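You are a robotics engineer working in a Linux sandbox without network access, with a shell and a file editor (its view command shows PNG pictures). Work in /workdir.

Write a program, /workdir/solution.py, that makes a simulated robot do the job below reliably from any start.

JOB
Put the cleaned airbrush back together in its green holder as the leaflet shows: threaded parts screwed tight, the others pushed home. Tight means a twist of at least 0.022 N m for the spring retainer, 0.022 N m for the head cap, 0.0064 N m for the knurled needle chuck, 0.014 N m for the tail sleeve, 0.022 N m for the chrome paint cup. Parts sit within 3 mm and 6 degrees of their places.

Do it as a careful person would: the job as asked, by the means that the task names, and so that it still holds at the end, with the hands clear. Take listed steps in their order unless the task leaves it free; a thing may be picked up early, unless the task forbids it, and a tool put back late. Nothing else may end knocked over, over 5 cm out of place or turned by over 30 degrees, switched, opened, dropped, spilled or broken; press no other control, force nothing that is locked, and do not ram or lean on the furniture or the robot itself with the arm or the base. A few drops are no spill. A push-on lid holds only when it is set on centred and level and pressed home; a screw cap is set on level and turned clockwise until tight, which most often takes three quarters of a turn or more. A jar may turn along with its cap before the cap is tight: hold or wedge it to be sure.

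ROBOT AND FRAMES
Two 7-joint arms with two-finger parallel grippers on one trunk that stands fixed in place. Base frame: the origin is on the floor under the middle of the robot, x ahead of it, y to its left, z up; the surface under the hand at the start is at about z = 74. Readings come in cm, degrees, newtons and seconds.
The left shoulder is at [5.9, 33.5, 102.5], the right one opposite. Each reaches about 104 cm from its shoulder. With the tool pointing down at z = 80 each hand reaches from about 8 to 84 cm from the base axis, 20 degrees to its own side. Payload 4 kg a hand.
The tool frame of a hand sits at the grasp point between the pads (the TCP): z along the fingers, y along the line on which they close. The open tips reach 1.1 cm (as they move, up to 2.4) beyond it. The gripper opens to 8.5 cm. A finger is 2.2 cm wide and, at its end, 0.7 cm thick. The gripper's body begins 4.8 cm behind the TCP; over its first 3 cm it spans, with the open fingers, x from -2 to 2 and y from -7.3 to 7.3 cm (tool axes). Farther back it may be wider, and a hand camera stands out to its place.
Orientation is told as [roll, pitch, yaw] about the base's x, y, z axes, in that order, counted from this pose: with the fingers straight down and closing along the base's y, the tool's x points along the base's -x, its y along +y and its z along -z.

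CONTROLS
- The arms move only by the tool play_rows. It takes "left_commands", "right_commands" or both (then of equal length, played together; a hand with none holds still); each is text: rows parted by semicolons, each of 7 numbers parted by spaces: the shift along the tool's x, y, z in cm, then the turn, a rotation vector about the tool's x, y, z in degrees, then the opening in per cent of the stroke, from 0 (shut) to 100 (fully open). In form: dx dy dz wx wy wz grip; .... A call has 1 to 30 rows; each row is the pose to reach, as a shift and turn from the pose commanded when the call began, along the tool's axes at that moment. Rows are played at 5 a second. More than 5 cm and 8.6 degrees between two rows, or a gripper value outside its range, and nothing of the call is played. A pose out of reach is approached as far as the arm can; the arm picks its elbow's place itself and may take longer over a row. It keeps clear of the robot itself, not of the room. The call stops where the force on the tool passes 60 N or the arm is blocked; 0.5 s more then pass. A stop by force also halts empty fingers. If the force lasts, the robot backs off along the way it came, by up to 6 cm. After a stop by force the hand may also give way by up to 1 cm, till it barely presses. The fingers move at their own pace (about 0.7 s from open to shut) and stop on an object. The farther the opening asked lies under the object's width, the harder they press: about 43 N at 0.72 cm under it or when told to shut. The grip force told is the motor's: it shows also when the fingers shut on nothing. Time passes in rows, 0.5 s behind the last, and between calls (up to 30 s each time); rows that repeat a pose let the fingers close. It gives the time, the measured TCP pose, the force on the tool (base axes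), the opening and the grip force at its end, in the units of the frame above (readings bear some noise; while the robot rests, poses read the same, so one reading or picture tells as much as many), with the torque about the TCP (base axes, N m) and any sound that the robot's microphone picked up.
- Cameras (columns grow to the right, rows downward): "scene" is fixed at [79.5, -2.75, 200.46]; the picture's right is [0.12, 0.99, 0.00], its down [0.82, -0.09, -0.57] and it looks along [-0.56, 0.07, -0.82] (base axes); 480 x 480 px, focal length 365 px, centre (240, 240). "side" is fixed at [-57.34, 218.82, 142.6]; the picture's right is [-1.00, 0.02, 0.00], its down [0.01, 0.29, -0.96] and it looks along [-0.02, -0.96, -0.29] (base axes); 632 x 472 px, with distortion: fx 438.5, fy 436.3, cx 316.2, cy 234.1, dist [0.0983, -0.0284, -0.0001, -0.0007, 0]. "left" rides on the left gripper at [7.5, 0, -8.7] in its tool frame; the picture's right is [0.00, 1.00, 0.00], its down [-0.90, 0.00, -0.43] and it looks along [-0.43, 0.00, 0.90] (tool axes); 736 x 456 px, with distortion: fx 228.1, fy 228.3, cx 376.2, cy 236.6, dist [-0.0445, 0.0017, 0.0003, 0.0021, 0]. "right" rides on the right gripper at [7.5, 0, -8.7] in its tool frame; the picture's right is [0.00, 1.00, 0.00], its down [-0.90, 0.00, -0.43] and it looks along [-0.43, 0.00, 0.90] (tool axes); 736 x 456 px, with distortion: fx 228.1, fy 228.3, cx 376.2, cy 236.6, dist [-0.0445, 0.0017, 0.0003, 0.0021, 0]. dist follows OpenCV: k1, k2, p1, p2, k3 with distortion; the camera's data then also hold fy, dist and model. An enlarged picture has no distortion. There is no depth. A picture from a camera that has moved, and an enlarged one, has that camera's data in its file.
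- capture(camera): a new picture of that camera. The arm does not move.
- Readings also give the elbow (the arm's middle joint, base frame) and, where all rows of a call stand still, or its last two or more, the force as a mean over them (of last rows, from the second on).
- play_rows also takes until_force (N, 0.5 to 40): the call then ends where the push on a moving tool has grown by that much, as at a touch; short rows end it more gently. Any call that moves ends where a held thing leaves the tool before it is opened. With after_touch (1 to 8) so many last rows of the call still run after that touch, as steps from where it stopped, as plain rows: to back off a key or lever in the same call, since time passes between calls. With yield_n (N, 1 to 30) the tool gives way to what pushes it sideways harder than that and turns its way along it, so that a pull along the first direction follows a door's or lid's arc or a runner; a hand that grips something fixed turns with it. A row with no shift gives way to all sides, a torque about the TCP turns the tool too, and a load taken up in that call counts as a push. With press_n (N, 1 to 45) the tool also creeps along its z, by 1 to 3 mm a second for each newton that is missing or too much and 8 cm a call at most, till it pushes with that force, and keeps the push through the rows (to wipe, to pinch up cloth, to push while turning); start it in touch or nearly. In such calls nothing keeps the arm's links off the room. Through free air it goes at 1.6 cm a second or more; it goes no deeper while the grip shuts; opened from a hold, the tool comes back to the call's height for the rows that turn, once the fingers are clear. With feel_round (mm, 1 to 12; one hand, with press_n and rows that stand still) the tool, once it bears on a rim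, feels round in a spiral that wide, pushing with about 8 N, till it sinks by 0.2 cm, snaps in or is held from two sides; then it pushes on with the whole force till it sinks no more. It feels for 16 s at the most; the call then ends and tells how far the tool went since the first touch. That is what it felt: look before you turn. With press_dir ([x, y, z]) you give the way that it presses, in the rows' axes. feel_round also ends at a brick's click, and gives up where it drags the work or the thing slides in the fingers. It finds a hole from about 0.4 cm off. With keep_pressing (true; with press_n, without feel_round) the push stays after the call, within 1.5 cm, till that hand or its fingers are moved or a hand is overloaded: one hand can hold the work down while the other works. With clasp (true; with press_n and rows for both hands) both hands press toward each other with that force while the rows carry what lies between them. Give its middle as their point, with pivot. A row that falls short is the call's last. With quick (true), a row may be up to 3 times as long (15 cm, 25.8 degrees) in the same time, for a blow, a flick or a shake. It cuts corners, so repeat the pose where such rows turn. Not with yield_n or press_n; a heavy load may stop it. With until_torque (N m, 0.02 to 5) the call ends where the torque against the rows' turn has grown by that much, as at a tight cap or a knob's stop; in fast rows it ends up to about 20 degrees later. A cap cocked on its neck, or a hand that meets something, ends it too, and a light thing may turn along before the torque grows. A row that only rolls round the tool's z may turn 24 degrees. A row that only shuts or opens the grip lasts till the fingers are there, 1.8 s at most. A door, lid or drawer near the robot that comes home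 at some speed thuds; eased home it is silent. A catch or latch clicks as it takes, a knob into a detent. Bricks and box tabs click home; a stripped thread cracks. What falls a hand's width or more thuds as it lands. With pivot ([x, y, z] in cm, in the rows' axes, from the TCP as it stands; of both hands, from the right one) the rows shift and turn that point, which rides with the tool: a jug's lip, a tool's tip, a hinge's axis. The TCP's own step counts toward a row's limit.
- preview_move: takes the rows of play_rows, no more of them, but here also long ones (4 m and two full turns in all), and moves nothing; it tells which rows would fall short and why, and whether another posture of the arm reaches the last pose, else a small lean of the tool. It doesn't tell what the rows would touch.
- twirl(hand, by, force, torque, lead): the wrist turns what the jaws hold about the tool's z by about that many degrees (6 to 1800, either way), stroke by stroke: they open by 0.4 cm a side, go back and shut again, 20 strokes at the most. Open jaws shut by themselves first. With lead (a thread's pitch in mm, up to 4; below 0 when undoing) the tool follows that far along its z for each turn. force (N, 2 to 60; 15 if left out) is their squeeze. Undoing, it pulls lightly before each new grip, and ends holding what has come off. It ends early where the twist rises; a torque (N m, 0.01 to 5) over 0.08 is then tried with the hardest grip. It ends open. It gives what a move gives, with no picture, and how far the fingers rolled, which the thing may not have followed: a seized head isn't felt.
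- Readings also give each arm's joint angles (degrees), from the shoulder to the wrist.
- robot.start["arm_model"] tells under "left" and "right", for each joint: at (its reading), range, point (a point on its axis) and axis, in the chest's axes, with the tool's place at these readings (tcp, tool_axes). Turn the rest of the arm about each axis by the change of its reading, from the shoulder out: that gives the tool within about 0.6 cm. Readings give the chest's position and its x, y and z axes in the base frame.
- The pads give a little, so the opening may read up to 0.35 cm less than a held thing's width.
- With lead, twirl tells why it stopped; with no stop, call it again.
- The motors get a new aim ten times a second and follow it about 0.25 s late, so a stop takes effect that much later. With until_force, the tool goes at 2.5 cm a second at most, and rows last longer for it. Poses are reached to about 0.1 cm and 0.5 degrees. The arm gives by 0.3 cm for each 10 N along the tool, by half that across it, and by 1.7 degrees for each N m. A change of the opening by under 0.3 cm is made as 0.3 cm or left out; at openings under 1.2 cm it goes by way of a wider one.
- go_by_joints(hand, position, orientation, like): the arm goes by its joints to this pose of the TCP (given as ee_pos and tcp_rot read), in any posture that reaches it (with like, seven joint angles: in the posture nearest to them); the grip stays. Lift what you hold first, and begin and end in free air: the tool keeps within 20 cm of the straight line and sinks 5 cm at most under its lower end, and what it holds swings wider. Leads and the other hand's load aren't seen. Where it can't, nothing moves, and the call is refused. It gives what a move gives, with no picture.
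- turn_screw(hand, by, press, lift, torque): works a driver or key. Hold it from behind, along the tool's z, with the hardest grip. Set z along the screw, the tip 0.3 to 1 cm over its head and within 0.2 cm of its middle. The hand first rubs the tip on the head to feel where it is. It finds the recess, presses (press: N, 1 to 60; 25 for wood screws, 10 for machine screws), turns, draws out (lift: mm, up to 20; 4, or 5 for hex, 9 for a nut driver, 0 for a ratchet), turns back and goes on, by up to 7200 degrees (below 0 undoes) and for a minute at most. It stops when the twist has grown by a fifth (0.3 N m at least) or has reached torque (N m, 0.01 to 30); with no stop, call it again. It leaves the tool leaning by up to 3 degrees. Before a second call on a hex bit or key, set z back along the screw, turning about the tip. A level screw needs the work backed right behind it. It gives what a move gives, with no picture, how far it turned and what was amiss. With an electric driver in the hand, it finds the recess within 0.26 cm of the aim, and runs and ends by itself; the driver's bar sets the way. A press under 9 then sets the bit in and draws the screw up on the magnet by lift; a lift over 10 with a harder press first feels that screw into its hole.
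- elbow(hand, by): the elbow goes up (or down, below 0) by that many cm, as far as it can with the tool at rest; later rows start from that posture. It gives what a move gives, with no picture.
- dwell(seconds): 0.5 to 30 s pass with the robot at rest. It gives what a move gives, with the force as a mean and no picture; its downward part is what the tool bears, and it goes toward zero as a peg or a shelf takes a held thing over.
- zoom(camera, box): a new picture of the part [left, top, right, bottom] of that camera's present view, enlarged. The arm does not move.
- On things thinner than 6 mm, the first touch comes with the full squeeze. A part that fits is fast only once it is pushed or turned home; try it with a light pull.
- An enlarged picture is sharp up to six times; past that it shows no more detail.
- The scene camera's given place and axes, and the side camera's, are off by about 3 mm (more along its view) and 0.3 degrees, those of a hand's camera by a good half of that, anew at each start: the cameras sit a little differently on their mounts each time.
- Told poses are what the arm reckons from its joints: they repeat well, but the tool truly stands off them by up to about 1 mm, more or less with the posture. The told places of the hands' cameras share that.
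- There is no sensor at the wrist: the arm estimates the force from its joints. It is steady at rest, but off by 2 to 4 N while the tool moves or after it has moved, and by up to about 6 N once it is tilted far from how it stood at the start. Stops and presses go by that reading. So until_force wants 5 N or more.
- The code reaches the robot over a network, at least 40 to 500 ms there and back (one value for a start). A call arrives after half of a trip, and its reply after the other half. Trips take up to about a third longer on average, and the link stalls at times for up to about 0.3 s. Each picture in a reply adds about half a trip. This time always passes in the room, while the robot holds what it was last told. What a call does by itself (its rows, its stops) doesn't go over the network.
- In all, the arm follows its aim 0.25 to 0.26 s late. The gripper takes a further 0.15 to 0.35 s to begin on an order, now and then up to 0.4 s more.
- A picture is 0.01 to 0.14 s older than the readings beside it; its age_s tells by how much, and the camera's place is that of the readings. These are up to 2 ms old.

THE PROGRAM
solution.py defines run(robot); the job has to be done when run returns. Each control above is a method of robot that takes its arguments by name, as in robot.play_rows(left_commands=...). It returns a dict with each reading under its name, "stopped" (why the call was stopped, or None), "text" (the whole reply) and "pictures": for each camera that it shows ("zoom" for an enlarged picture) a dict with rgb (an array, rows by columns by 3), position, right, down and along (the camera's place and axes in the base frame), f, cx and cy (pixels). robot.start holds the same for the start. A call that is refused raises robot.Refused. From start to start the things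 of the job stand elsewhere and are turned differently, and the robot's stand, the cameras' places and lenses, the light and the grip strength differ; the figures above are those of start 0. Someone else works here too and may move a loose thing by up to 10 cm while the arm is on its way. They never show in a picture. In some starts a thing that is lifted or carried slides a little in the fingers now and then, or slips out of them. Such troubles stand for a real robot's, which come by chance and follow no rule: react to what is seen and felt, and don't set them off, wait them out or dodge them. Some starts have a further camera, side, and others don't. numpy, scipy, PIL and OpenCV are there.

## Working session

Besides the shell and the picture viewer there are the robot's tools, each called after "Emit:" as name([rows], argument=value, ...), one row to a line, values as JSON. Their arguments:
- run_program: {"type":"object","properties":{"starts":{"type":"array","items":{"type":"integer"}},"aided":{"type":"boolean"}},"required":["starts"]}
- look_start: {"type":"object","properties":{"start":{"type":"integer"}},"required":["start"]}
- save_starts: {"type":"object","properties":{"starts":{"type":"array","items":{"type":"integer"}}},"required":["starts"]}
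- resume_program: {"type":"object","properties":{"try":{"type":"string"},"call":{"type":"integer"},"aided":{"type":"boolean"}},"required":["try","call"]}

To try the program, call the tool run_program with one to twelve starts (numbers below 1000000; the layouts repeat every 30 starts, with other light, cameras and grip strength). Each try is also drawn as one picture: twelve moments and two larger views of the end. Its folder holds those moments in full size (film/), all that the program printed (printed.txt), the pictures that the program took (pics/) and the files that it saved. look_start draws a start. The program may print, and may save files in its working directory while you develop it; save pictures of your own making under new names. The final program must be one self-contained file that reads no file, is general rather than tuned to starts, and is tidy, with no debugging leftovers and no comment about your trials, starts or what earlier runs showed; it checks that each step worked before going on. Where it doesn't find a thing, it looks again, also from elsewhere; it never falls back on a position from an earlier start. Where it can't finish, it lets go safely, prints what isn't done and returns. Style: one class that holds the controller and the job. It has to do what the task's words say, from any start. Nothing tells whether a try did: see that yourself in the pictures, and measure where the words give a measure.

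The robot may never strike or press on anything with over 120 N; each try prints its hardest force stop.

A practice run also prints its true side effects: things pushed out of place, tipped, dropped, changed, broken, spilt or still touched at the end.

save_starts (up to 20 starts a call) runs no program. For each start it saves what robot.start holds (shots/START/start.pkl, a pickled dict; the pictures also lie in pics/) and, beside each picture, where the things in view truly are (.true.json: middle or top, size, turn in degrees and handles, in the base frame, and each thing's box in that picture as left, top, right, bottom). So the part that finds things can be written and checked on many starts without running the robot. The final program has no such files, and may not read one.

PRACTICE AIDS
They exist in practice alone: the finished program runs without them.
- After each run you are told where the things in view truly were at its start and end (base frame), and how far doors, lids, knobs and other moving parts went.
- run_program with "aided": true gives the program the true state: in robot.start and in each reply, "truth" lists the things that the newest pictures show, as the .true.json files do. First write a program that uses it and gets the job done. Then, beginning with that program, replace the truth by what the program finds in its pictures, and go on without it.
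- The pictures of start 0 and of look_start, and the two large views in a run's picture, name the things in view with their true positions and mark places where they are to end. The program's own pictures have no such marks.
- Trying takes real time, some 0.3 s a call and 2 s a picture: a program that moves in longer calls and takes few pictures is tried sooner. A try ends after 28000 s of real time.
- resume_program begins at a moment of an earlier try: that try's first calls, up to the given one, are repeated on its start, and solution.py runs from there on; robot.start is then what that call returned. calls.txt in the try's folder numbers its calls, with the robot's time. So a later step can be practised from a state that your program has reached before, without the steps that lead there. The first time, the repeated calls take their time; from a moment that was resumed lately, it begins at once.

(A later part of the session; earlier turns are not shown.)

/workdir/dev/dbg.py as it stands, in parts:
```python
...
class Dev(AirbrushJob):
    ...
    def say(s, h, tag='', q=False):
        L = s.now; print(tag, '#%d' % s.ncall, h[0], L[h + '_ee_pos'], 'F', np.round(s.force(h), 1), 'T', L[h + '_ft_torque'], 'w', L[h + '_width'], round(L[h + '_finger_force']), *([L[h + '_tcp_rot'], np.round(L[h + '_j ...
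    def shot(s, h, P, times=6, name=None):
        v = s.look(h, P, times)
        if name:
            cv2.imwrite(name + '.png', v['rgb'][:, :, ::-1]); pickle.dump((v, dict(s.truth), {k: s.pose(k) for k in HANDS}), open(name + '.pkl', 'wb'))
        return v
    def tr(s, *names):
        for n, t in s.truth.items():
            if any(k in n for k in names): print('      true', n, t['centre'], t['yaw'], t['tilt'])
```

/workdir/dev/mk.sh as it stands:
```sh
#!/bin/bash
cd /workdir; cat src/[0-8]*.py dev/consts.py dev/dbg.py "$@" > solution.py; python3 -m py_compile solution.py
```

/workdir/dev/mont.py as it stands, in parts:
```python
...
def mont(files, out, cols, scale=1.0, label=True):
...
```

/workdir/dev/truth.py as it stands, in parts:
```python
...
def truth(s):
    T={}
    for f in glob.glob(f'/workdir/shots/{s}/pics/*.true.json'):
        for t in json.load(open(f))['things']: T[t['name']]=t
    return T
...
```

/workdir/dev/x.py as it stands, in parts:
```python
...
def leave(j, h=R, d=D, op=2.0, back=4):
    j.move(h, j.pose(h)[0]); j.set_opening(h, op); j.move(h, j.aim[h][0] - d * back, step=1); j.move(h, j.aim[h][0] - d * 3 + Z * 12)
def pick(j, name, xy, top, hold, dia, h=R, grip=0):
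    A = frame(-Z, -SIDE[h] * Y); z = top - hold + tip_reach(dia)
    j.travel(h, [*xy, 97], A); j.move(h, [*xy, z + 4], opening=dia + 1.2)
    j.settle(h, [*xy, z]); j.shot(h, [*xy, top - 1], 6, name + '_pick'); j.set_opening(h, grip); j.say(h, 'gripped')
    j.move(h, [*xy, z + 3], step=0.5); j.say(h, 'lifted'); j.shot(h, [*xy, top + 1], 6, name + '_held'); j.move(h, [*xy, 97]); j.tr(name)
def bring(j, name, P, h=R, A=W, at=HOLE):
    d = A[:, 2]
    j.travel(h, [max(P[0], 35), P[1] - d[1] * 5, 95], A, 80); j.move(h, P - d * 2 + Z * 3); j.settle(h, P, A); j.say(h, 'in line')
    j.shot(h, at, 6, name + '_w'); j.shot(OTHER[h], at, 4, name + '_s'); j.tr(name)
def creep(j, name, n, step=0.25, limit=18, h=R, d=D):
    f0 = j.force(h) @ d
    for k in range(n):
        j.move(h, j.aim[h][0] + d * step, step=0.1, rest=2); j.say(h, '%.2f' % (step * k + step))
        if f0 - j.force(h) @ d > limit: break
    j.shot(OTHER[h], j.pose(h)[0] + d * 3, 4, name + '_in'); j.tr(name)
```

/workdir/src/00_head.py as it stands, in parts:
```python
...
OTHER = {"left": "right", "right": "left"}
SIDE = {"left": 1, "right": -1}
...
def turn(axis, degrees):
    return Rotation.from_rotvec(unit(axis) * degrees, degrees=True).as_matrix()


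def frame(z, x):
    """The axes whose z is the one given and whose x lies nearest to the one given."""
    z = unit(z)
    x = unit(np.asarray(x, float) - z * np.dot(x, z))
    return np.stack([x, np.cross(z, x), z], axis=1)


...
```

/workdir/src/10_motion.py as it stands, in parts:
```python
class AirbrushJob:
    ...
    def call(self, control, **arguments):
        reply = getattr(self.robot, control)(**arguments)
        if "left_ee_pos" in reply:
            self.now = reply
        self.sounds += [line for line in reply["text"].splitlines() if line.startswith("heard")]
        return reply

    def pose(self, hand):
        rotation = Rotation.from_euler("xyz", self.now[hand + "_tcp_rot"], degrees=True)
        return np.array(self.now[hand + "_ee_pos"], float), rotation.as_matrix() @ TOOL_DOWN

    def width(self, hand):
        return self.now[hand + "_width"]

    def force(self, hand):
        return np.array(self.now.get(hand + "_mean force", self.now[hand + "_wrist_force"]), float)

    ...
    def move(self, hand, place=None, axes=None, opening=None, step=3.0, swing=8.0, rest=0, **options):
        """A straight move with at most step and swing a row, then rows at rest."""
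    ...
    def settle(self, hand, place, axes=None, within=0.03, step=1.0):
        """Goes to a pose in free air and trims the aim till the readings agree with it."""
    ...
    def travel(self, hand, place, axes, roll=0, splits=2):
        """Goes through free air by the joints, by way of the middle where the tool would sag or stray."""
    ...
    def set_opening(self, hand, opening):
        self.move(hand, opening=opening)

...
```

View /workdir/v/a.png

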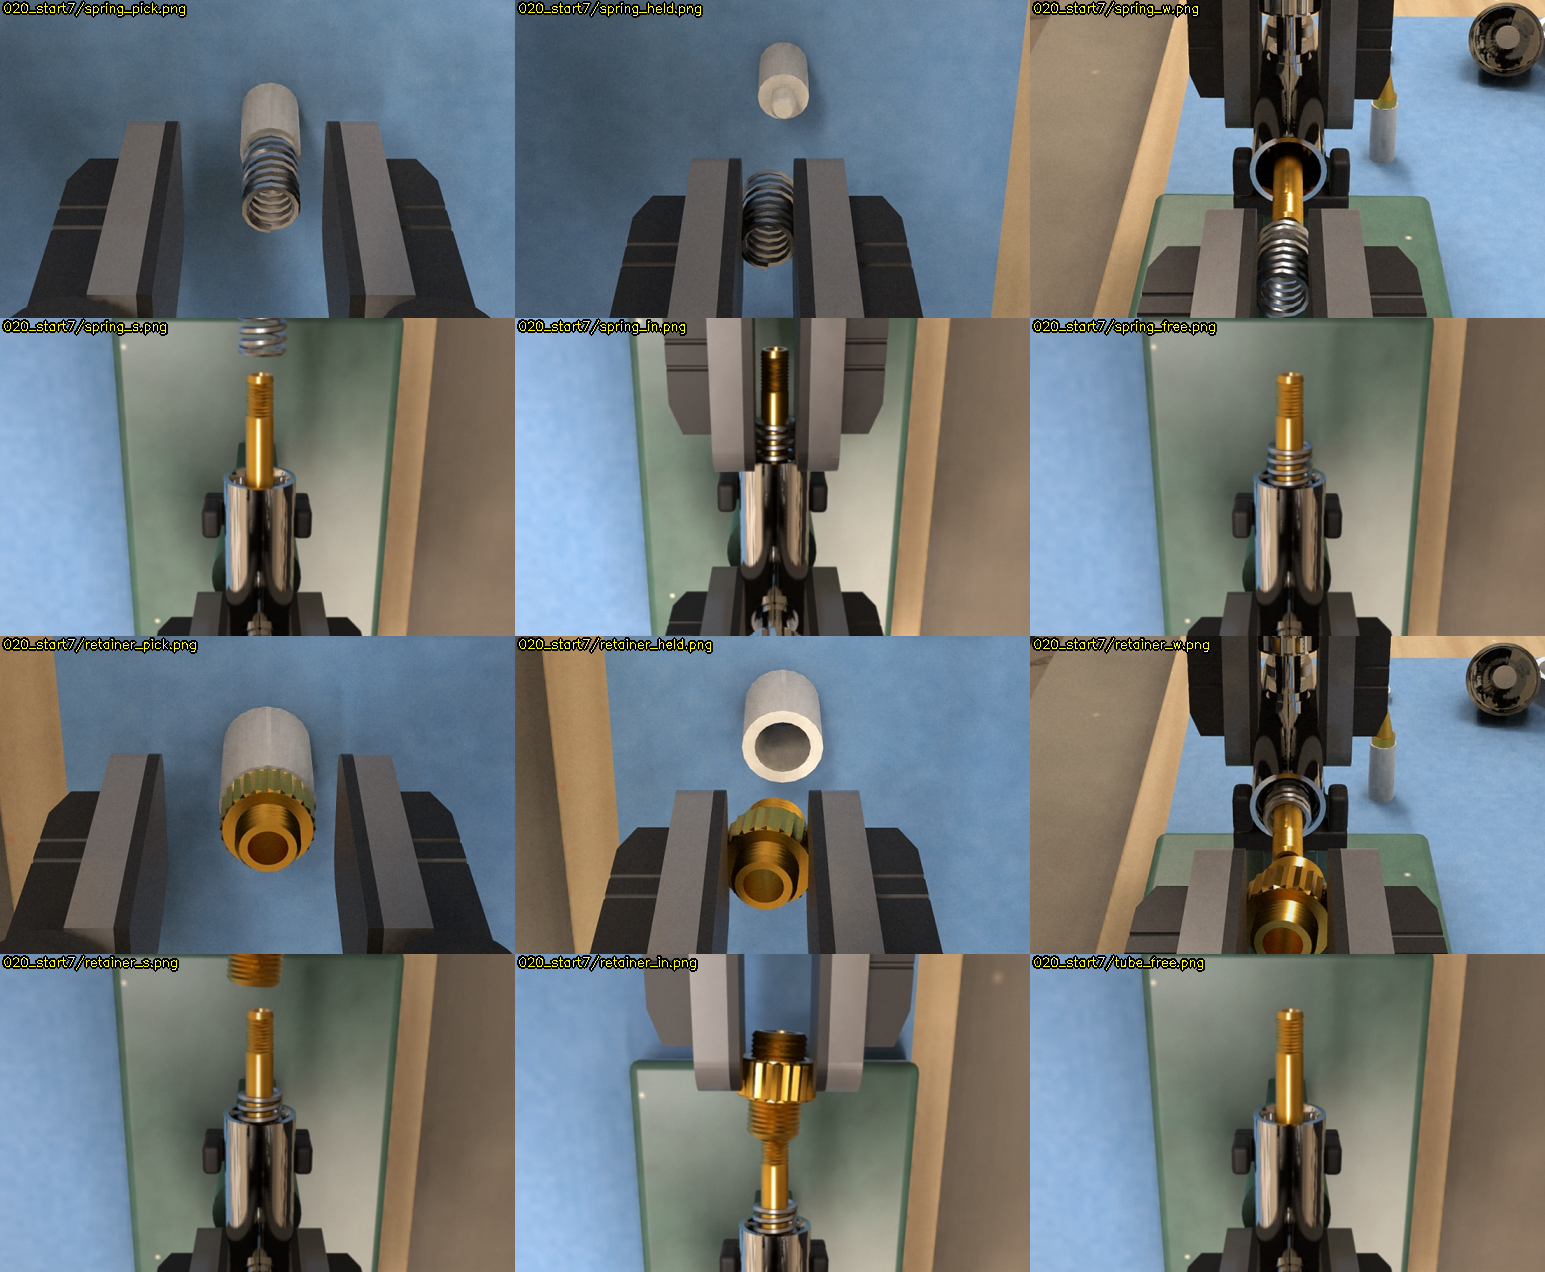

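```bash
cd /workdir; tail -1 runs/020_start7/calls.txt; cat > dev/e1.py <<'E'
def run(robot):
    j = Dev(robot); j.opening = {L: 0, R: 0}
    j.move(R, j.pose(R)[0] - D * 0.4, W, rest=2); j.say(R, 'back')
    P0 = j.aim[R][0]
    for dz in (-0.1, 0.1, 0.2, -0.2):
        j.settle(R, P0 + Z * dz); f0 = j.force(R) @ D
        j.move(R, j.aim[R][0] + D * 0.7, step=0.1, rest=2); j.say(R, 'dz %.1f' % dz); j.tr('retainer')
        if f0 - j.force(R) @ D < 3: break
        j.move(R, P0, step=0.2)
    j.shot(L, HOLE - D, 6, 'a')
    creep(j, 'retainer', 10, limit=12); j.tr('spring', 'tube')
E
dev/mk.sh dev/x.py dev/e1.py
```

```text
285 532.2 s zoom
```

Emit:
resume_program(try="runs/020_start7", call=285, aided=true)

```text
start 7: the program ran to its end; ended at 553 s after 13 calls; force stops 0; side effects: ab body is still touched; ab retainer is still touched; picture: runs/021_start7/film.png
truly, at the start (base frame, cm): airbrush holder middle [43.0, -11.5, 78.5], turned -90.0 degrees; bare airbrush barrel middle [32.7, -11.8, 75.5], turned 0.0 degrees; return spring middle [46.5, -23.0, 77.0], turned -90.0 degrees; trigger button middle [32.5, -23.0, 77.1], turned -90.0 degrees; needle tube middle [39.5, -23.0, 77.1], turned -90.0 degrees; spring retainer middle [32.5, -30.0, 76.9], turned -90.0 degrees; brass nozzle middle [36.0, 0.0, 77.3], turned -90.0 degrees; head cap middle [44.0, 0.0, 77.2], turned -90.0 degrees; long needle middle [39.5, -36.9, 80.8], turned -90.0 degrees; knurled needle chuck middle [39.5, -30.0, 77.1], turned -90.0 degrees; tail sleeve middle [46.5, -30.0, 77.7], turned -90.0 degrees; chrome paint cup middle [41.3, 6.8, 76.0], turned 75.0 degrees; paint cup lid middle [53.5, -14.4, 75.8], turned -143.0 degrees; airbrush board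 middle [42.0, -11.5, 76.7], turned -90.0 degrees; airbrush leaflet middle [70.2, -2.8, 87.3], turned -98.0 degrees; orange t-shirt middle [67.3, -65.2, 77.6], its own corners (two of the hem, then the upper outer ends) [[67.8, -73.1, 74.5], [66.9, -65.9, 74.5], [77.1, -60.2, 74.5], [59.6, -70.7, 74.5]], the middle of its top edge [69.6, -56.8, 74.9], 21% lying open
truly, at the end (base frame, cm): airbrush holder middle [33.1, -9.8, 78.6], turned -90.0 degrees; bare airbrush barrel middle [33.0, -9.3, 80.8], turned 93.0 degrees; return spring middle [33.0, -11.6, 82.3], turned -9.0 degrees; trigger button middle [33.0, -9.6, 83.5], turned -91.0 degrees; needle tube middle [33.0, -12.3, 82.4], turned -98.0 degrees; spring retainer middle [33.0, -13.2, 82.4], turned -93.0 degrees; head cap middle [44.0, 0.0, 77.2], turned -90.0 degrees; tail sleeve middle [46.5, -30.0, 77.7], turned -90.0 degrees; chrome paint cup middle [41.3, 6.8, 76.1], turned 76.0 degrees; paint cup lid middle [53.5, -14.5, 75.8], turned -143.0 degrees; airbrush board middle [42.0, -11.5, 76.7], turned -90.0 degrees; airbrush leaflet middle [70.2, -2.8, 87.3], turned -98.0 degrees
back #1 r [32.93, -17.61, 82.71] F [-4.3 -0.8  2.8] T [-0.24, -0.17, -0.73] w 1.21 44
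dz -0.1 #4 r [33.05, -16.89, 82.61] F [-6.1 -0.9  4.5] T [-0.56, -0.26, -0.69] w 1.21 44
      true spring retainer [33.0, -14.3, 82.5] -92.0 86
0.25 #6 r [33.06, -16.67, 82.6] F [-5.  -1.4  2. ] T [-0.17, -0.22, -0.64] w 1.21 44
0.50 #7 r [33.04, -16.38, 82.57] F [-5.8 -2.   3.5] T [-0.29, -0.52, -0.54] w 1.21 44
0.75 #8 r [33.06, -16.17, 82.55] F [-4.8 -1.3  3.4] T [-0.37, -0.3, -0.58] w 1.21 44
1.00 #9 r [33.05, -15.85, 82.55] F [-5.3 -1.5  3.1] T [-0.19, -0.27, -0.87] w 1.21 44
1.25 #10 r [33.06, -15.82, 82.51] F [-5.7 -6.2  4.4] T [-0.16, -0.28, -0.63] w 1.21 44
1.50 #11 r [33.07, -15.81, 82.5] F [ -6.7 -11.    6.9] T [-0.08, -0.27, -0.59] w 1.21 44
1.75 #12 r [33.06, -15.76, 82.51] F [ -4.6 -15.9   7.3] T [0.08, -0.13, -0.54] w 1.21 44
      true spring retainer [33.0, -13.2, 82.4] -93.0 87
      true return spring [33.0, -11.6, 82.3] -9.0 87
      true needle tube [33.0, -12.3, 82.4] -98.0 87
      true spring retainer [33.0, -13.2, 82.4] -93.0 87
```

```bash
cd /workdir; tail -1 runs/021_start7/calls.txt; cat > dev/e1.py <<'E'
def run(robot):
    j = Dev(robot); j.opening = {L: 0, R: 0}
    j.move(R, j.aim[R][0] - D * 0.55, rest=2); j.say(R, 'back', 1)
    for k in range(8):
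        r = j.call('twirl', hand=R, by=60, force=12, torque=0.03, lead=0.5); j.say(R, 'twirl', 1); print(r['t']); j.tr('retainer', 'spring')
        j.shot(L, HOLE - D, 6, f'a{k}')
E
dev/mk.sh dev/x.py dev/e1.py
```

```text
298 552.4 s zoom
```

Emit:
resume_program(try="runs/021_start7", call=298, aided=true)

```text
start 7: the program ran to its end; ended at 697 s after 17 calls; force stops 0; side effects: ab body is still touched; ab trigger is still touched; picture: runs/022_start7/film.png
truly, at the start (base frame, cm): airbrush holder middle [43.0, -11.5, 78.5], turned -90.0 degrees; bare airbrush barrel middle [32.7, -11.8, 75.5], turned 0.0 degrees; return spring middle [46.5, -23.0, 77.0], turned -90.0 degrees; trigger button middle [32.5, -23.0, 77.1], turned -90.0 degrees; needle tube middle [39.5, -23.0, 77.1], turned -90.0 degrees; spring retainer middle [32.5, -30.0, 76.9], turned -90.0 degrees; brass nozzle middle [36.0, 0.0, 77.3], turned -90.0 degrees; head cap middle [44.0, 0.0, 77.2], turned -90.0 degrees; long needle middle [39.5, -36.9, 80.8], turned -90.0 degrees; knurled needle chuck middle [39.5, -30.0, 77.1], turned -90.0 degrees; tail sleeve middle [46.5, -30.0, 77.7], turned -90.0 degrees; chrome paint cup middle [41.3, 6.8, 76.0], turned 75.0 degrees; paint cup lid middle [53.5, -14.4, 75.8], turned -143.0 degrees; airbrush board middle [42.0, -11.5, 76.7], turned -90.0 degrees; airbrush leaflet middle [70.2, -2.8, 87.3], turned -98.0 degrees; orange t-shirt middle [67.3, -65.2, 77.6], its own corners (two of the hem, then the upper outer ends) [[67.8, -73.1, 74.5], [66.9, -65.9, 74.5], [77.1, -60.2, 74.5], [59.6, -70.7, 74.5]], the middle of its top edge [69.6, -56.8, 74.9], 21% lying open
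truly, at the end (base frame, cm): airbrush holder middle [33.2, -10.0, 78.5], turned -90.0 degrees; bare airbrush barrel middle [33.2, -9.4, 80.9], turned 103.0 degrees; return spring middle [33.1, -11.7, 82.5], turned -12.0 degrees; trigger button middle [33.1, -9.6, 83.6], turned -90.0 degrees; needle tube middle [33.1, -12.4, 82.6], turned -84.0 degrees; spring retainer middle [33.1, -13.2, 82.6], turned -180.0 degrees; brass nozzle middle [36.9, 0.2, 77.3], turned -88.0 degrees; head cap middle [44.8, 0.5, 77.2], turned -88.0 degrees; tail sleeve middle [48.5, -29.4, 77.7], turned -88.0 degrees; chrome paint cup middle [41.8, 7.3, 76.1], turned 83.0 degrees; paint cup lid middle [54.9, -13.6, 75.8], turned -141.0 degrees; airbrush board middle [43.3, -11.0, 76.7], turned -88.0 degrees; airbrush leaflet middle [70.4, -2.7, 87.3], turned -98.0 degrees
twirl #4 r [33.14, -14.49, 82.52] F [-5.4 -1.1  3.9] T [-0.61, -0.23, -0.79] w 8.53 0 [-85.7, -27.9, 177.7] [-24.  74.   1. 126. 112. -79. -99.]
623.1
      true return spring [33.4, -11.6, 82.4] -8.0 87
      true spring retainer [33.4, -13.1, 82.5] -179.0 87
   >> 6 fingers rolled: 1.0 | strokes: 2 | stopped: the twist at the wrist rose to the torque asked for
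twirl #6 r [33.08, -14.49, 82.51] F [-5.3 -0.8  3.6] T [-0.5, -0.25, -0.76] w 2.08 0 [-85.7, -29.7, 177.7] [ -24.   74.    1.  126.  112.  -79. -101.]
635.4
      true return spring [33.3, -11.6, 82.4] -8.0 87
      true spring retainer [33.3, -13.1, 82.5] -179.0 87
   >> 8 fingers rolled: 2.0 | strokes: 2 | stopped: the twist at the wrist rose to the torque asked for
twirl #8 r [33.19, -14.49, 82.56] F [-5.2 -1.1  3.2] T [-0.49, -0.16, -1.0] w 2.08 0 [-85.6, -34.0, 177.7] [ -23.   74.    1.  126.  112.  -80. -106.]
647.2
      true return spring [33.3, -11.6, 82.5] -8.0 87
      true spring retainer [33.3, -13.1, 82.6] -179.0 87
   >> 10 fingers rolled: 2.0 | strokes: 2 | stopped: the twist at the wrist rose to the torque asked for
twirl #10 r [33.2, -14.49, 82.55] F [-5.5 -1.6  2.9] T [-0.34, -0.06, -0.94] w 1.95 0 [-85.0, -35.0, 177.5] [ -23.   73.    1.  126.  112.  -80. -107.]
659.9
      true return spring [33.3, -11.6, 82.5] -9.0 87
      true spring retainer [33.3, -13.1, 82.6] -179.0 86
   >> 12 fingers rolled: 2.0 | strokes: 2 | stopped: the twist at the wrist rose to the torque asked for
twirl #12 r [33.2, -14.51, 82.55] F [-4.2 -1.3  3.1] T [-0.31, -0.35, -0.64] w 1.95 0 [-84.0, -37.4, 177.1] [ -23.   73.    2.  126.  112.  -79. -110.]
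672.6
      true return spring [33.2, -11.6, 82.5] -10.0 86
      true spring retainer [33.2, -13.1, 82.6] -179.0 86
   >> 14 fingers rolled: 2.0 | strokes: 2 | stopped: the twist at the wrist rose to the torque asked for
twirl #14 r [33.24, -14.52, 82.58] F [-4.7 -1.   3. ] T [-0.58, -0.22, -0.72] w 1.95 0 [-82.8, -40.5, 176.5] [ -22.   72.    2.  126.  112.  -79. -114.]
684.4
      true return spring [33.2, -11.6, 82.5] -11.0 86
      true spring retainer [33.2, -13.1, 82.6] -179.0 86
   >> 16 fingers rolled: 0.0 | strokes: 2 | stopped: the twist at the wrist rose to the torque asked for
twirl #16 r [33.21, -14.54, 82.56] F [-3.8 -0.4  2.2] T [-0.22, -0.19, -0.59] w 1.95 0 [-81.8, -42.0, 175.7] [ -22.   71.    2.  126.  112.  -79. -115.]
696.1
      true return spring [33.1, -11.7, 82.5] -12.0 85
      true spring retainer [33.1, -13.2, 82.6] -180.0 85
```

```bash
cd /workdir; head -12 runs/022_start7/printed.txt; tail -18 runs/022_start7/calls.txt | tr '\n' ';'
```

```text
back #1 r [33.07, -15.78, 82.5] F [-4.6 -4.6  3.4] T [-0.16, -0.34, -0.54] w 1.21 44 [-1.1, 85.9, -91.1] [-36.  74. -10. 125. 118. -68.  12.]
   >> 2 fingers rolled: 60.0 | strokes: 1
twirl #2 r [33.08, -15.66, 82.46] F [-5.  -1.6  2.5] T [-0.53, -0.33, -0.79] w 1.92 0 [-85.5, 30.1, -177.5] [-30.  74.  -4. 125. 116. -74. -45.]
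560.2
      true return spring [33.0, -11.7, 82.3] -9.0 87
      true spring retainer [33.0, -13.2, 82.5] -178.0 87
   >> 4 fingers rolled: 22.0 | strokes: 2 | stopped: the twist at the wrist rose to the torque asked for
twirl #4 r [33.14, -14.49, 82.52] F [-5.4 -1.1  3.9] T [-0.61, -0.23, -0.79] w 8.53 0 [-85.7, -27.9, 177.7] [-24.  74.   1. 126. 112. -79. -99.]
623.1
      true return spring [33.4, -11.6, 82.4] -8.0 87
      true spring retainer [33.4, -13.1, 82.5] -179.0 87
   >> 6 fingers rolled: 1.0 | strokes: 2 | stopped: the twist at the wrist rose to the torque asked for
298 552.4 s zoom;299 554.0 s play_rows;300 560.2 s twirl;301 560.5 s zoom;302 623.1 s twirl;303 623.4 s zoom;304 635.4 s twirl;305 635.7 s zoom;306 647.2 s twirl;307 647.5 s zoom;308 659.9 s twirl;309 660.2 s zoom;310 672.6 s twirl;311 672.9 s zoom;312 684.4 s twirl;313 684.7 s zoom;314 696.1 s twirl;315 696.4 s zoom;
```

View /workdir/runs/022_start7/film.png

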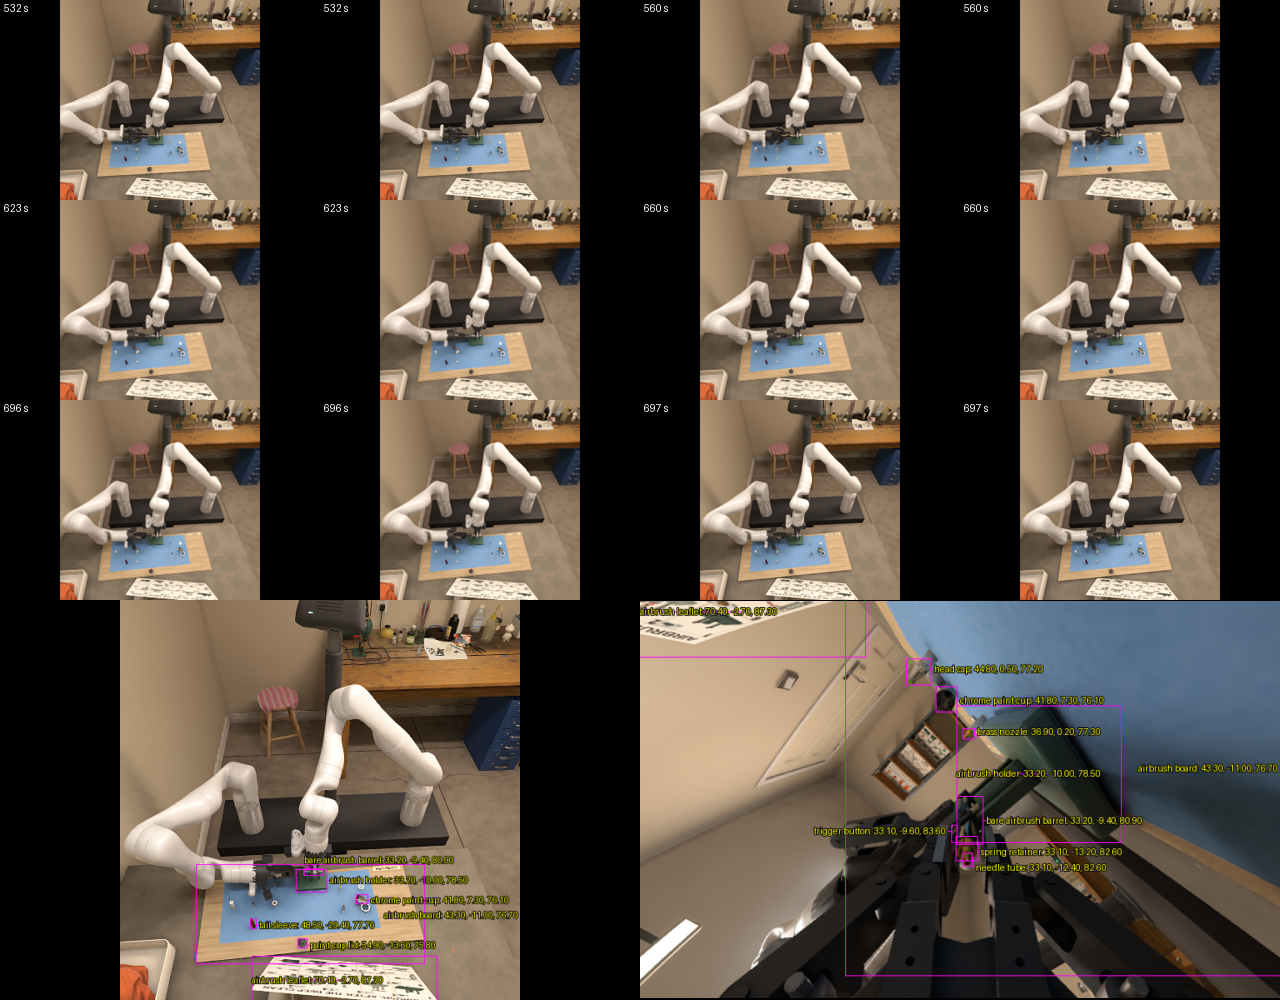

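```bash
cd /workdir; cat > dev/e1.py <<'E'
def run(robot):
    j = Dev(robot); j.opening = {L: 0, R: 1.92}
    def roll(): return np.degrees(np.arctan2(*(j.pose(R)[1][:, 0] @ W)[[1, 0]]))
    for k in range(14):
        j.aim[R] = j.pose(R)
        j.move(R, None, turn(D, -35) @ W, opening=j.width(R), swing=20, rest=1); j.say(R, 'back')
        r = j.call('twirl', hand=R, by=70, force=12, torque=0.03, lead=0.5); j.say(R, 'twirl'); print('   t', r['t'], 'roll', roll()); j.tr('retainer')
        j.shot(L, HOLE - D, 6, f'a{k:02d}')
        if 'stopped' in r['text']: print(r['text'][-400:]); break
    j.tr('spring', 'board')
E
dev/mk.sh dev/x.py dev/e1.py
```

```text
(no output)
```

Emit:
resume_program(try="runs/022_start7", call=300, aided=true)

```text
start 7: the program ran to its end; ended at 699 s after 42 calls; force stops 0; side effects: ab body is still touched; picture: runs/023_start7/film.png
truly, at the start (base frame, cm): airbrush holder middle [43.0, -11.5, 78.5], turned -90.0 degrees; bare airbrush barrel middle [32.7, -11.8, 75.5], turned 0.0 degrees; return spring middle [46.5, -23.0, 77.0], turned -90.0 degrees; trigger button middle [32.5, -23.0, 77.1], turned -90.0 degrees; needle tube middle [39.5, -23.0, 77.1], turned -90.0 degrees; spring retainer middle [32.5, -30.0, 76.9], turned -90.0 degrees; brass nozzle middle [36.0, 0.0, 77.3], turned -90.0 degrees; head cap middle [44.0, 0.0, 77.2], turned -90.0 degrees; long needle middle [39.5, -36.9, 80.8], turned -90.0 degrees; knurled needle chuck middle [39.5, -30.0, 77.1], turned -90.0 degrees; tail sleeve middle [46.5, -30.0, 77.7], turned -90.0 degrees; chrome paint cup middle [41.3, 6.8, 76.0], turned 75.0 degrees; paint cup lid middle [53.5, -14.4, 75.8], turned -143.0 degrees; airbrush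 board middle [42.0, -11.5, 76.7], turned -90.0 degrees; airbrush leaflet middle [70.2, -2.8, 87.3], turned -98.0 degrees; orange t-shirt middle [67.3, -65.2, 77.6], its own corners (two of the hem, then the upper outer ends) [[67.8, -73.1, 74.5], [66.9, -65.9, 74.5], [77.1, -60.2, 74.5], [59.6, -70.7, 74.5]], the middle of its top edge [69.6, -56.8, 74.9], 21% lying open
truly, at the end (base frame, cm): airbrush holder middle [33.1, -9.9, 78.5], turned -90.0 degrees; bare airbrush barrel middle [33.0, -9.4, 80.8], turned 94.0 degrees; trigger button middle [33.0, -9.7, 83.5], turned -91.0 degrees; needle tube middle [33.0, -12.4, 82.4], turned -96.0 degrees; spring retainer middle [33.0, -13.0, 82.5], turned -1.0 degrees; brass nozzle middle [36.0, 0.0, 77.3], turned -90.0 degrees; head cap middle [44.0, 0.0, 77.2], turned -90.0 degrees; tail sleeve middle [46.5, -30.0, 77.7], turned -90.0 degrees; chrome paint cup middle [41.3, 6.8, 76.1], turned 76.0 degrees; paint cup lid middle [53.5, -14.5, 75.8], turned -143.0 degrees; airbrush board middle [42.0, -11.5, 76.7], turned -90.0 degrees; airbrush leaflet middle [70.2, -2.8, 87.3], turned -98.0 degrees
2  3.2] T [-0.43, -0.35, -0.85] w 1.95 0
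   >> 20 fingers rolled: 70.0 | strokes: 2
twirl #20 r [33.1, -15.67, 82.48] F [-5.6 -1.8  2.8] T [-0.1, -0.42, -0.83] w 1.92 0
   t 629.7 roll 34.894131166905254
      true spring retainer [33.0, -13.1, 82.5] 162.0 87
back #22 r [33.14, -15.67, 82.45] F [-4.5 -1.5  4.1] T [-0.73, -0.27, -0.72] w 1.92 0
   >> 23 fingers rolled: 70.0 | strokes: 2
twirl #23 r [33.11, -15.64, 82.52] F [-4.7 -1.2  2.7] T [-0.44, -0.27, -0.67] w 1.95 0
   t 639.5 roll 35.17750326641003
      true spring retainer [33.0, -13.1, 82.5] 2.0 87
back #25 r [33.13, -15.6, 82.55] F [-4.1 -2.4  3.3] T [-0.5, -0.2, -0.59] w 1.95 0
   >> 26 fingers rolled: 70.0 | strokes: 2
twirl #26 r [33.09, -15.59, 82.46] F [-4.9 -0.9  1.7] T [-0.06, -0.44, -0.67] w 1.92 0
   t 649.2 roll 34.914911072761484
      true spring retainer [33.0, -13.1, 82.5] -2.0 87
back #28 r [33.12, -15.57, 82.51] F [-5.3 -0.4  1.7] T [-0.07, -0.24, -0.87] w 1.92 0
   >> 29 fingers rolled: 70.0 | strokes: 2
twirl #29 r [33.09, -15.58, 82.49] F [-5.4 -1.4  3.1] T [-0.25, -0.26, -0.86] w 1.95 0
   t 658.9 roll 34.908065938781284
      true spring retainer [33.0, -13.0, 82.5] -170.0 87
back #31 r [33.15, -15.61, 82.55] F [-5.8 -0.1  2.1] T [-0.31, -0.38, -0.71] w 1.95 0
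   >> 32 fingers rolled: 70.0 | strokes: 2
twirl #32 r [33.1, -15.63, 82.52] F [-4.7 -1.   3.1] T [-0.34, -0.18, -0.71] w 1.92 0
   t 668.6 roll 34.78781323693257
      true spring retainer [33.0, -13.0, 82.5] -180.0 87
back #34 r [33.15, -15.61, 82.55] F [-4.3 -1.3  2.7] T [-0.34, -0.2, -0.62] w 1.92 0
   >> 35 fingers rolled: 70.0 | strokes: 2
twirl #35 r [33.1, -15.63, 82.51] F [-5.2 -1.   2.1] T [-0.09, -0.39, -0.83] w 1.95 0
   t 678.5 roll 35.219618071083154
      true spring retainer [33.0, -13.0, 82.5] 174.0 87
back #37 r [33.1, -15.64, 82.57] F [-5.9 -1.6  2.1] T [-0.33, -0.34, -0.82] w 1.95 0
   >> 38 fingers rolled: 70.0 | strokes: 2
twirl #38 r [33.12, -15.64, 82.53] F [-4.4 -1.4  2.5] T [-0.37, -0.07, -0.78] w 1.92 0
   t 688.6 roll 34.901139303323426
      true spring retainer [33.0, -13.0, 82.5] 4.0 87
back #40 r [33.17, -15.59, 82.5] F [-5.7 -1.1  2.3] T [-0.32, -0.3, -0.76] w 1.92 0
   >> 41 fingers rolled: 70.0 | strokes: 2
twirl #41 r [33.12, -15.6, 82.55] F [-4.1 -1.4  2. ] T [-0.23, -0.3, -0.73] w 1.95 0
   t 698.7 roll 35.17750326641003
      true spring retainer [33.0, -13.0, 82.5] -1.0 87
      true spring retainer [33.0, -13.0, 82.5] -1.0 87
      true airbrush board [42.0, -11.5, 76.7] -90.0 0
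```

```bash
cd /workdir; d=runs/023_start7; grep -E 'true spring ret|twirl #' $d/printed.txt | head -14; python3 - <<'E'
import cv2,sys; sys.path.insert(0,'dev'); from mont import mont
mont([cv2.imread(f'runs/023_start7/a{k:02d}.png')[40:400,270:480] for k in range(14)],'v/a.png',7,1.0)
E
```

```text
twirl #2 r [33.13, -15.65, 82.48] F [-4.8 -1.6  3. ] T [-0.42, -0.23, -0.67] w 1.92 0
      true spring retainer [33.0, -13.2, 82.5] 178.0 87
twirl #5 r [33.13, -15.72, 82.48] F [-4.6 -1.1  1.4] T [-0.08, -0.21, -0.65] w 1.95 0
      true spring retainer [33.0, -13.1, 82.5] 10.0 87
twirl #8 r [33.13, -15.74, 82.46] F [-4.9 -1.7  3.1] T [-0.49, -0.37, -0.76] w 1.92 0
      true spring retainer [33.0, -13.1, 82.5] 0.0 87
twirl #11 r [33.12, -15.72, 82.47] F [-4.6 -0.3  2.2] T [-0.27, -0.3, -0.66] w 1.95 0
      true spring retainer [33.0, -13.1, 82.5] -6.0 87
twirl #14 r [33.11, -15.7, 82.46] F [-4.3 -1.2  1.9] T [-0.24, -0.23, -0.76] w 1.92 0
      true spring retainer [33.0, -13.1, 82.5] -176.0 87
twirl #17 r [33.09, -15.7, 82.45] F [-5.6 -1.8  2.4] T [-0.37, -0.34, -0.83] w 1.95 0
      true spring retainer [33.0, -13.1, 82.5] 179.0 87
twirl #20 r [33.1, -15.67, 82.48] F [-5.6 -1.8  2.8] T [-0.1, -0.42, -0.83] w 1.92 0
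      true spring retainer [33.0, -13.1, 82.5] 162.0 87
```

View /workdir/v/a.png

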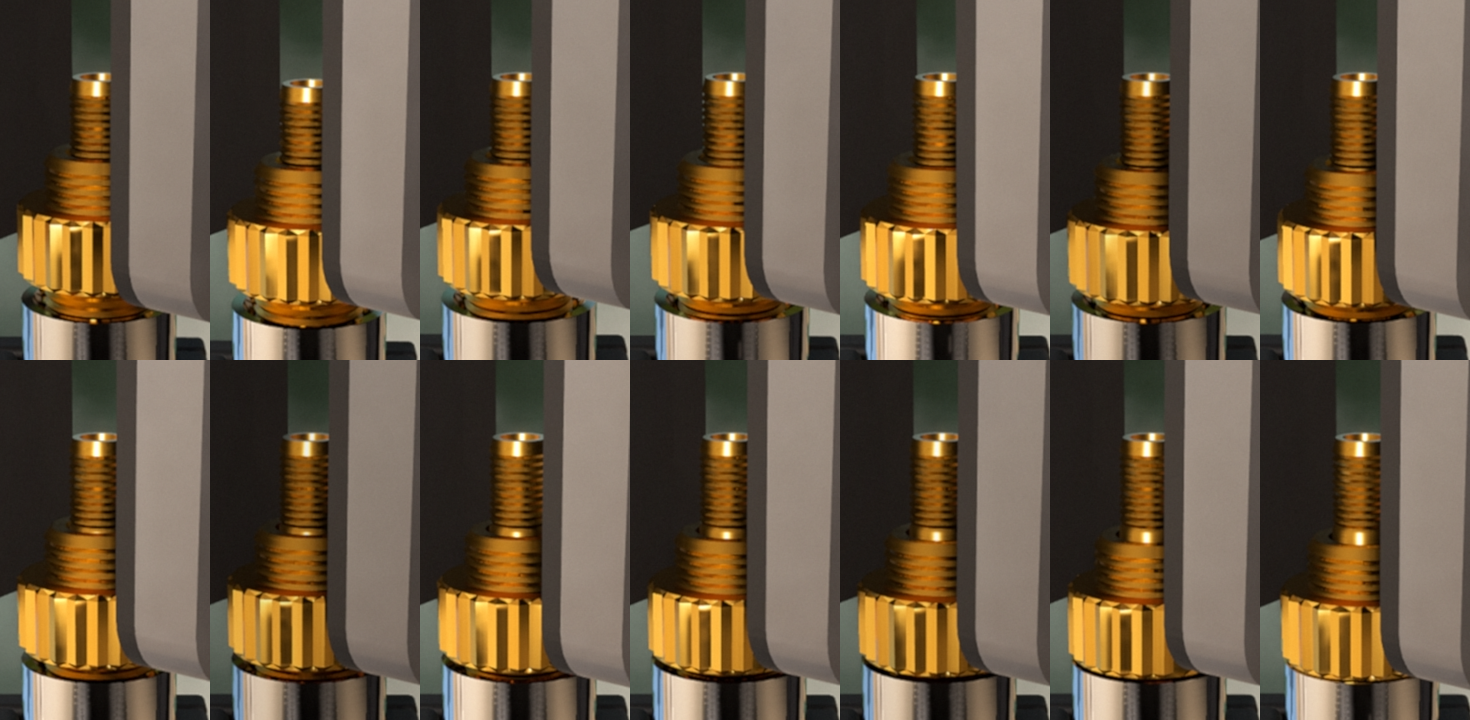

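```bash
cd /workdir; cat >> dev/x.py <<'E'
def roll_of(j, h, A): return np.degrees(np.arctan2(*(j.pose(h)[1][:, 0] @ A)[[1, 0]]))
def screw(j, name, n, force, torque, h=R, A=W, at=HOLE - D, lead=0.7, more=0, shots=True):
    for k in range(n):
        j.aim[h] = j.pose(h)
        j.move(h, None, turn(A[:, 2], -30) @ A, opening=j.width(h), swing=20, rest=1)
        t0 = j.now['t']; r = j.call('twirl', hand=h, by=60, force=force, torque=torque, lead=lead)
        t = [t for n_, t in j.truth.items() if name in n_][0]
        print('   ', k, 'dt %.1f' % (r['t'] - t0), 'roll %.0f' % roll_of(j, h, A), r[h + '_ee_pos'], r[h + '_width'], t['centre'], t['yaw'])
        if shots: j.shot(OTHER[h], at, 6, f'{name}{k:02d}')
        if 'stopped' in r['text']:
            if not more: break
            more -= 1
    j.aim[h] = j.pose(h); j.opening[h] = j.width(h)
E
cat > dev/e1.py <<'E'
def run(robot):
    j = Dev(robot); j.opening = {L: 0, R: 1.92}
    j.shot(L, HOLE - D, 6)
    screw(j, 'retainer', 16, 12, 0.03, more=2)
    j.tr('spring', 'board')
E
dev/mk.sh dev/x.py dev/e1.py; tail -1 runs/023_start7/calls.txt
```

```text
342 699.0 s zoom
```

Emit:
resume_program(try="runs/023_start7", call=342, aided=true)

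```text
start 7: the program ran to its end; ended at 754 s after 13 calls; force stops 0; side effects: ab body is still touched; picture: runs/024_start7/film.png
truly, at the start (base frame, cm): airbrush holder middle [43.0, -11.5, 78.5], turned -90.0 degrees; bare airbrush barrel middle [32.7, -11.8, 75.5], turned 0.0 degrees; return spring middle [46.5, -23.0, 77.0], turned -90.0 degrees; trigger button middle [32.5, -23.0, 77.1], turned -90.0 degrees; needle tube middle [39.5, -23.0, 77.1], turned -90.0 degrees; spring retainer middle [32.5, -30.0, 76.9], turned -90.0 degrees; brass nozzle middle [36.0, 0.0, 77.3], turned -90.0 degrees; head cap middle [44.0, 0.0, 77.2], turned -90.0 degrees; long needle middle [39.5, -36.9, 80.8], turned -90.0 degrees; knurled needle chuck middle [39.5, -30.0, 77.1], turned -90.0 degrees; tail sleeve middle [46.5, -30.0, 77.7], turned -90.0 degrees; chrome paint cup middle [41.3, 6.8, 76.0], turned 75.0 degrees; paint cup lid middle [53.5, -14.4, 75.8], turned -143.0 degrees; airbrush board middle [42.0, -11.5, 76.7], turned -90.0 degrees; airbrush leaflet middle [70.2, -2.8, 87.3], turned -98.0 degrees; orange t-shirt middle [67.3, -65.2, 77.6], its own corners (two of the hem, then the upper outer ends) [[67.8, -73.1, 74.5], [66.9, -65.9, 74.5], [77.1, -60.2, 74.5], [59.6, -70.7, 74.5]], the middle of its top edge [69.6, -56.8, 74.9], 21% lying open
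truly, at the end (base frame, cm): airbrush holder middle [33.1, -9.9, 78.5], turned -90.0 degrees; bare airbrush barrel middle [33.0, -9.4, 80.8], turned 92.0 degrees; trigger button middle [33.0, -9.7, 83.5], turned -91.0 degrees; needle tube middle [33.0, -12.4, 82.4], turned -98.0 degrees; spring retainer middle [33.0, -13.0, 82.5], turned -49.0 degrees; head cap middle [44.0, 0.0, 77.2], turned -90.0 degrees; tail sleeve middle [46.5, -30.0, 77.7], turned -90.0 degrees; chrome paint cup middle [41.3, 6.8, 76.1], turned 76.0 degrees; paint cup lid middle [53.5, -14.5, 75.8], turned -143.0 degrees; airbrush board middle [42.0, -11.5, 76.7], turned -90.0 degrees; airbrush leaflet middle [70.2, -2.8, 87.3], turned -98.0 degrees
   >> 3 fingers rolled: 60.0 | strokes: 1
    0 dt 6.7 roll 30 [33.14, -15.61, 82.52] 1.92 [33.0, -13.0, 82.5] -12.0
   >> 6 fingers rolled: 2.0 | strokes: 2 | stopped: the twist at the wrist rose to the torque asked for
    1 dt 11.8 roll -25 [33.1, -15.61, 82.5] 1.95 [33.0, -13.0, 82.5] -21.0
   >> 9 fingers rolled: 2.0 | strokes: 2 | stopped: the twist at the wrist rose to the torque asked for
    2 dt 16.8 roll -29 [33.13, -15.55, 82.44] 1.95 [33.0, -13.0, 82.5] -31.0
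   >> 12 fingers rolled: 1.0 | strokes: 2 | stopped: the twist at the wrist rose to the torque asked for
    3 dt 11.6 roll -28 [33.14, -15.59, 82.43] 1.95 [33.0, -13.0, 82.5] -49.0
      true spring retainer [33.0, -13.0, 82.5] -49.0 87
      true airbrush board [42.0, -11.5, 76.7] -90.0 0
```

```bash
cd /workdir; cat > dev/e1.py <<'E'
def run(robot):
    j = Dev(robot); j.opening = {L: 0, R: 1.92}
    j.shot(L, HOLE - D, 6)
    for f, t in ((6, 0.03), (8, 0.03), (12, 0.04), (12, 0.05), (12, 0.06), (16, 0.06), (20, 0.075), (30, 0.1), (40, 0.15), (50, 0.25)):
        print(f, t); screw(j, 'retainer', 1, f, t, shots=True)
E
dev/mk.sh dev/x.py dev/e1.py
```

```text
(no output)
```

Emit:
resume_program(try="runs/024_start7", call=355, aided=true)

```text
start 7: the program ran to its end; ended at 894 s after 31 calls; force stops 0; side effects: ab body is still touched; ab trigger is still touched; picture: runs/025_start7/film.png
truly, at the start (base frame, cm): airbrush holder middle [43.0, -11.5, 78.5], turned -90.0 degrees; bare airbrush barrel middle [32.7, -11.8, 75.5], turned 0.0 degrees; return spring middle [46.5, -23.0, 77.0], turned -90.0 degrees; trigger button middle [32.5, -23.0, 77.1], turned -90.0 degrees; needle tube middle [39.5, -23.0, 77.1], turned -90.0 degrees; spring retainer middle [32.5, -30.0, 76.9], turned -90.0 degrees; brass nozzle middle [36.0, 0.0, 77.3], turned -90.0 degrees; head cap middle [44.0, 0.0, 77.2], turned -90.0 degrees; long needle middle [39.5, -36.9, 80.8], turned -90.0 degrees; knurled needle chuck middle [39.5, -30.0, 77.1], turned -90.0 degrees; tail sleeve middle [46.5, -30.0, 77.7], turned -90.0 degrees; chrome paint cup middle [41.3, 6.8, 76.0], turned 75.0 degrees; paint cup lid middle [53.5, -14.4, 75.8],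 turned -143.0 degrees; airbrush board middle [42.0, -11.5, 76.7], turned -90.0 degrees; airbrush leaflet middle [70.2, -2.8, 87.3], turned -98.0 degrees; orange t-shirt middle [67.3, -65.2, 77.6], its own corners (two of the hem, then the upper outer ends) [[67.8, -73.1, 74.5], [66.9, -65.9, 74.5], [77.1, -60.2, 74.5], [59.6, -70.7, 74.5]], the middle of its top edge [69.6, -56.8, 74.9], 21% lying open
truly, at the end (base frame, cm): airbrush holder middle [33.0, -9.9, 78.5], turned -90.0 degrees; bare airbrush barrel middle [33.0, -9.4, 80.8], turned 77.0 degrees; trigger button middle [33.0, -9.7, 83.5], turned -91.0 degrees; needle tube middle [33.0, -12.4, 82.5], turned -112.0 degrees; spring retainer middle [33.0, -13.0, 82.5], turned -108.0 degrees; brass nozzle middle [36.0, 0.0, 77.3], turned -90.0 degrees; head cap middle [44.0, 0.0, 77.2], turned -90.0 degrees; tail sleeve middle [46.5, -30.0, 77.7], turned -90.0 degrees; chrome paint cup middle [41.3, 6.8, 76.1], turned 77.0 degrees; paint cup lid middle [53.5, -14.5, 75.8], turned -143.0 degrees; airbrush board middle [42.0, -11.5, 76.7], turned -90.0 degrees; airbrush leaflet middle [70.2, -2.8, 87.3], turned -98.0 degrees
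6 0.03
   >> 3 fingers rolled: 1.0 | strokes: 2 | stopped: the twist at the wrist rose to the torque asked for
    0 dt 12.0 roll -25 [33.15, -15.65, 82.4] 2.01 [33.0, -13.0, 82.5] -73.0
8 0.03
   >> 6 fingers rolled: 2.0 | strokes: 2 | stopped: the twist at the wrist rose to the torque asked for
    0 dt 11.4 roll -27 [33.19, -15.88, 82.38] 1.49 [33.0, -13.0, 82.5] -61.0
12 0.04
   >> 9 fingers rolled: 2.0 | strokes: 2 | stopped: the twist at the wrist rose to the torque asked for
    0 dt 11.6 roll -23 [33.19, -15.88, 82.38] 1.49 [33.0, -13.0, 82.5] -80.0
12 0.05
   >> 12 fingers rolled: 2.0 | strokes: 2 | stopped: the twist at the wrist rose to the torque asked for
    0 dt 11.5 roll -24 [33.19, -15.9, 82.35] 1.49 [33.0, -13.0, 82.5] -77.0
12 0.06
   >> 15 fingers rolled: 2.0 | strokes: 2 | stopped: the twist at the wrist rose to the torque asked for
    0 dt 11.8 roll -23 [33.19, -15.89, 82.34] 1.49 [33.0, -13.0, 82.5] -78.0
16 0.06
   >> 18 fingers rolled: 2.0 | strokes: 2 | stopped: the twist at the wrist rose to the torque asked for
    0 dt 11.5 roll -23 [33.16, -15.89, 82.4] 1.49 [33.0, -13.0, 82.5] -88.0
20 0.075
   >> 21 fingers rolled: 2.0 | strokes: 2 | stopped: the twist at the wrist rose to the torque asked for
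    0 dt 11.7 roll -26 [33.18, -15.89, 82.39] 1.49 [33.0, -13.0, 82.5] -57.0
30 0.1
   >> 24 fingers rolled: 2.0 | strokes: 2 | stopped: the twist at the wrist rose to the torque asked for
    0 dt 12.3 roll -21 [33.1, -15.91, 82.4] 1.49 [33.0, -13.0, 82.5] -66.0
40 0.15
   >> 27 fingers rolled: 9.0 | strokes: 2 | stopped: the twist at the wrist rose to the torque asked for
    0 dt 13.0 roll -18 [33.1, -15.92, 82.41] 1.49 [33.0, -13.0, 82.5] -66.0
50 0.25
   >> 30 fingers rolled: 60.0 | strokes: 2
    0 dt 16.7 roll 8 [33.06, -15.9, 82.36] 1.55 [33.0, -13.0, 82.5] -108.0
```

```bash
cd /workdir; cat >> dev/x.py <<'E'
FRONT = np.array([33, -5.25, 82.05]); WF = frame(-Y, Z)
def unsteady(j, h):
    j.set_opening(h, 3); j.move(h, j.aim[h][0] + Z * 4, step=1); j.move(h, j.aim[h][0] + Z * 10); j.travel(h, [40, 25 * SIDE[h], 100], frame(-Z, -SIDE[h] * Y))
def steady(j, h):
    j.travel(h, [33, -9.3, 97], frame(-Z, -SIDE[h] * Y)); j.move(h, [33, -9.3, 88], opening=3); j.settle(h, [33, -9.3, 83.9]); j.set_opening(h, 0); j.say(h, 'steady')
E
cat > dev/e1.py <<'E'
def run(robot):
    j = Dev(robot); j.opening = {L: 0, R: 1.92}
    j.move(R, None, W); leave(j); j.travel(R, [40, -28, 100], frame(-Z, Y))
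    j.settle(L, [33, -9.3, 83.92], frame(-Z, -Y), step=0.2); unsteady(j, L); j.tr('barrel', 'holder')
    j.travel(L, [36, 0, 97], frame(-Z, -Y)); j.move(L, [36, 0, 86], opening=4); j.settle(L, [36, 0, 82]); j.shot(L, [36, 0, 77], 6, 'noz_a')
    j.settle(L, [36, 5, 82]); j.shot(L, [36, 0, 77], 6, 'noz_b')
    j.settle(L, [44, 5, 82]); j.shot(L, [44, 0, 77], 6, 'cap_b')
    j.move(L, [44, 5, 97])
    pick(j, 'nozzle', (36.12, 0), 78.2, 1.25, 0.7, h=L)
    j.travel(L, [40, 20, 97], frame(-Z, -Y))
    steady(j, R)
    bring(j, 'nozzle', FRONT + Y * (0.5 + 0.65 + 2.42), L, WF, FRONT)
E
dev/mk.sh dev/x.py dev/e1.py
```

```text
(no output)
```

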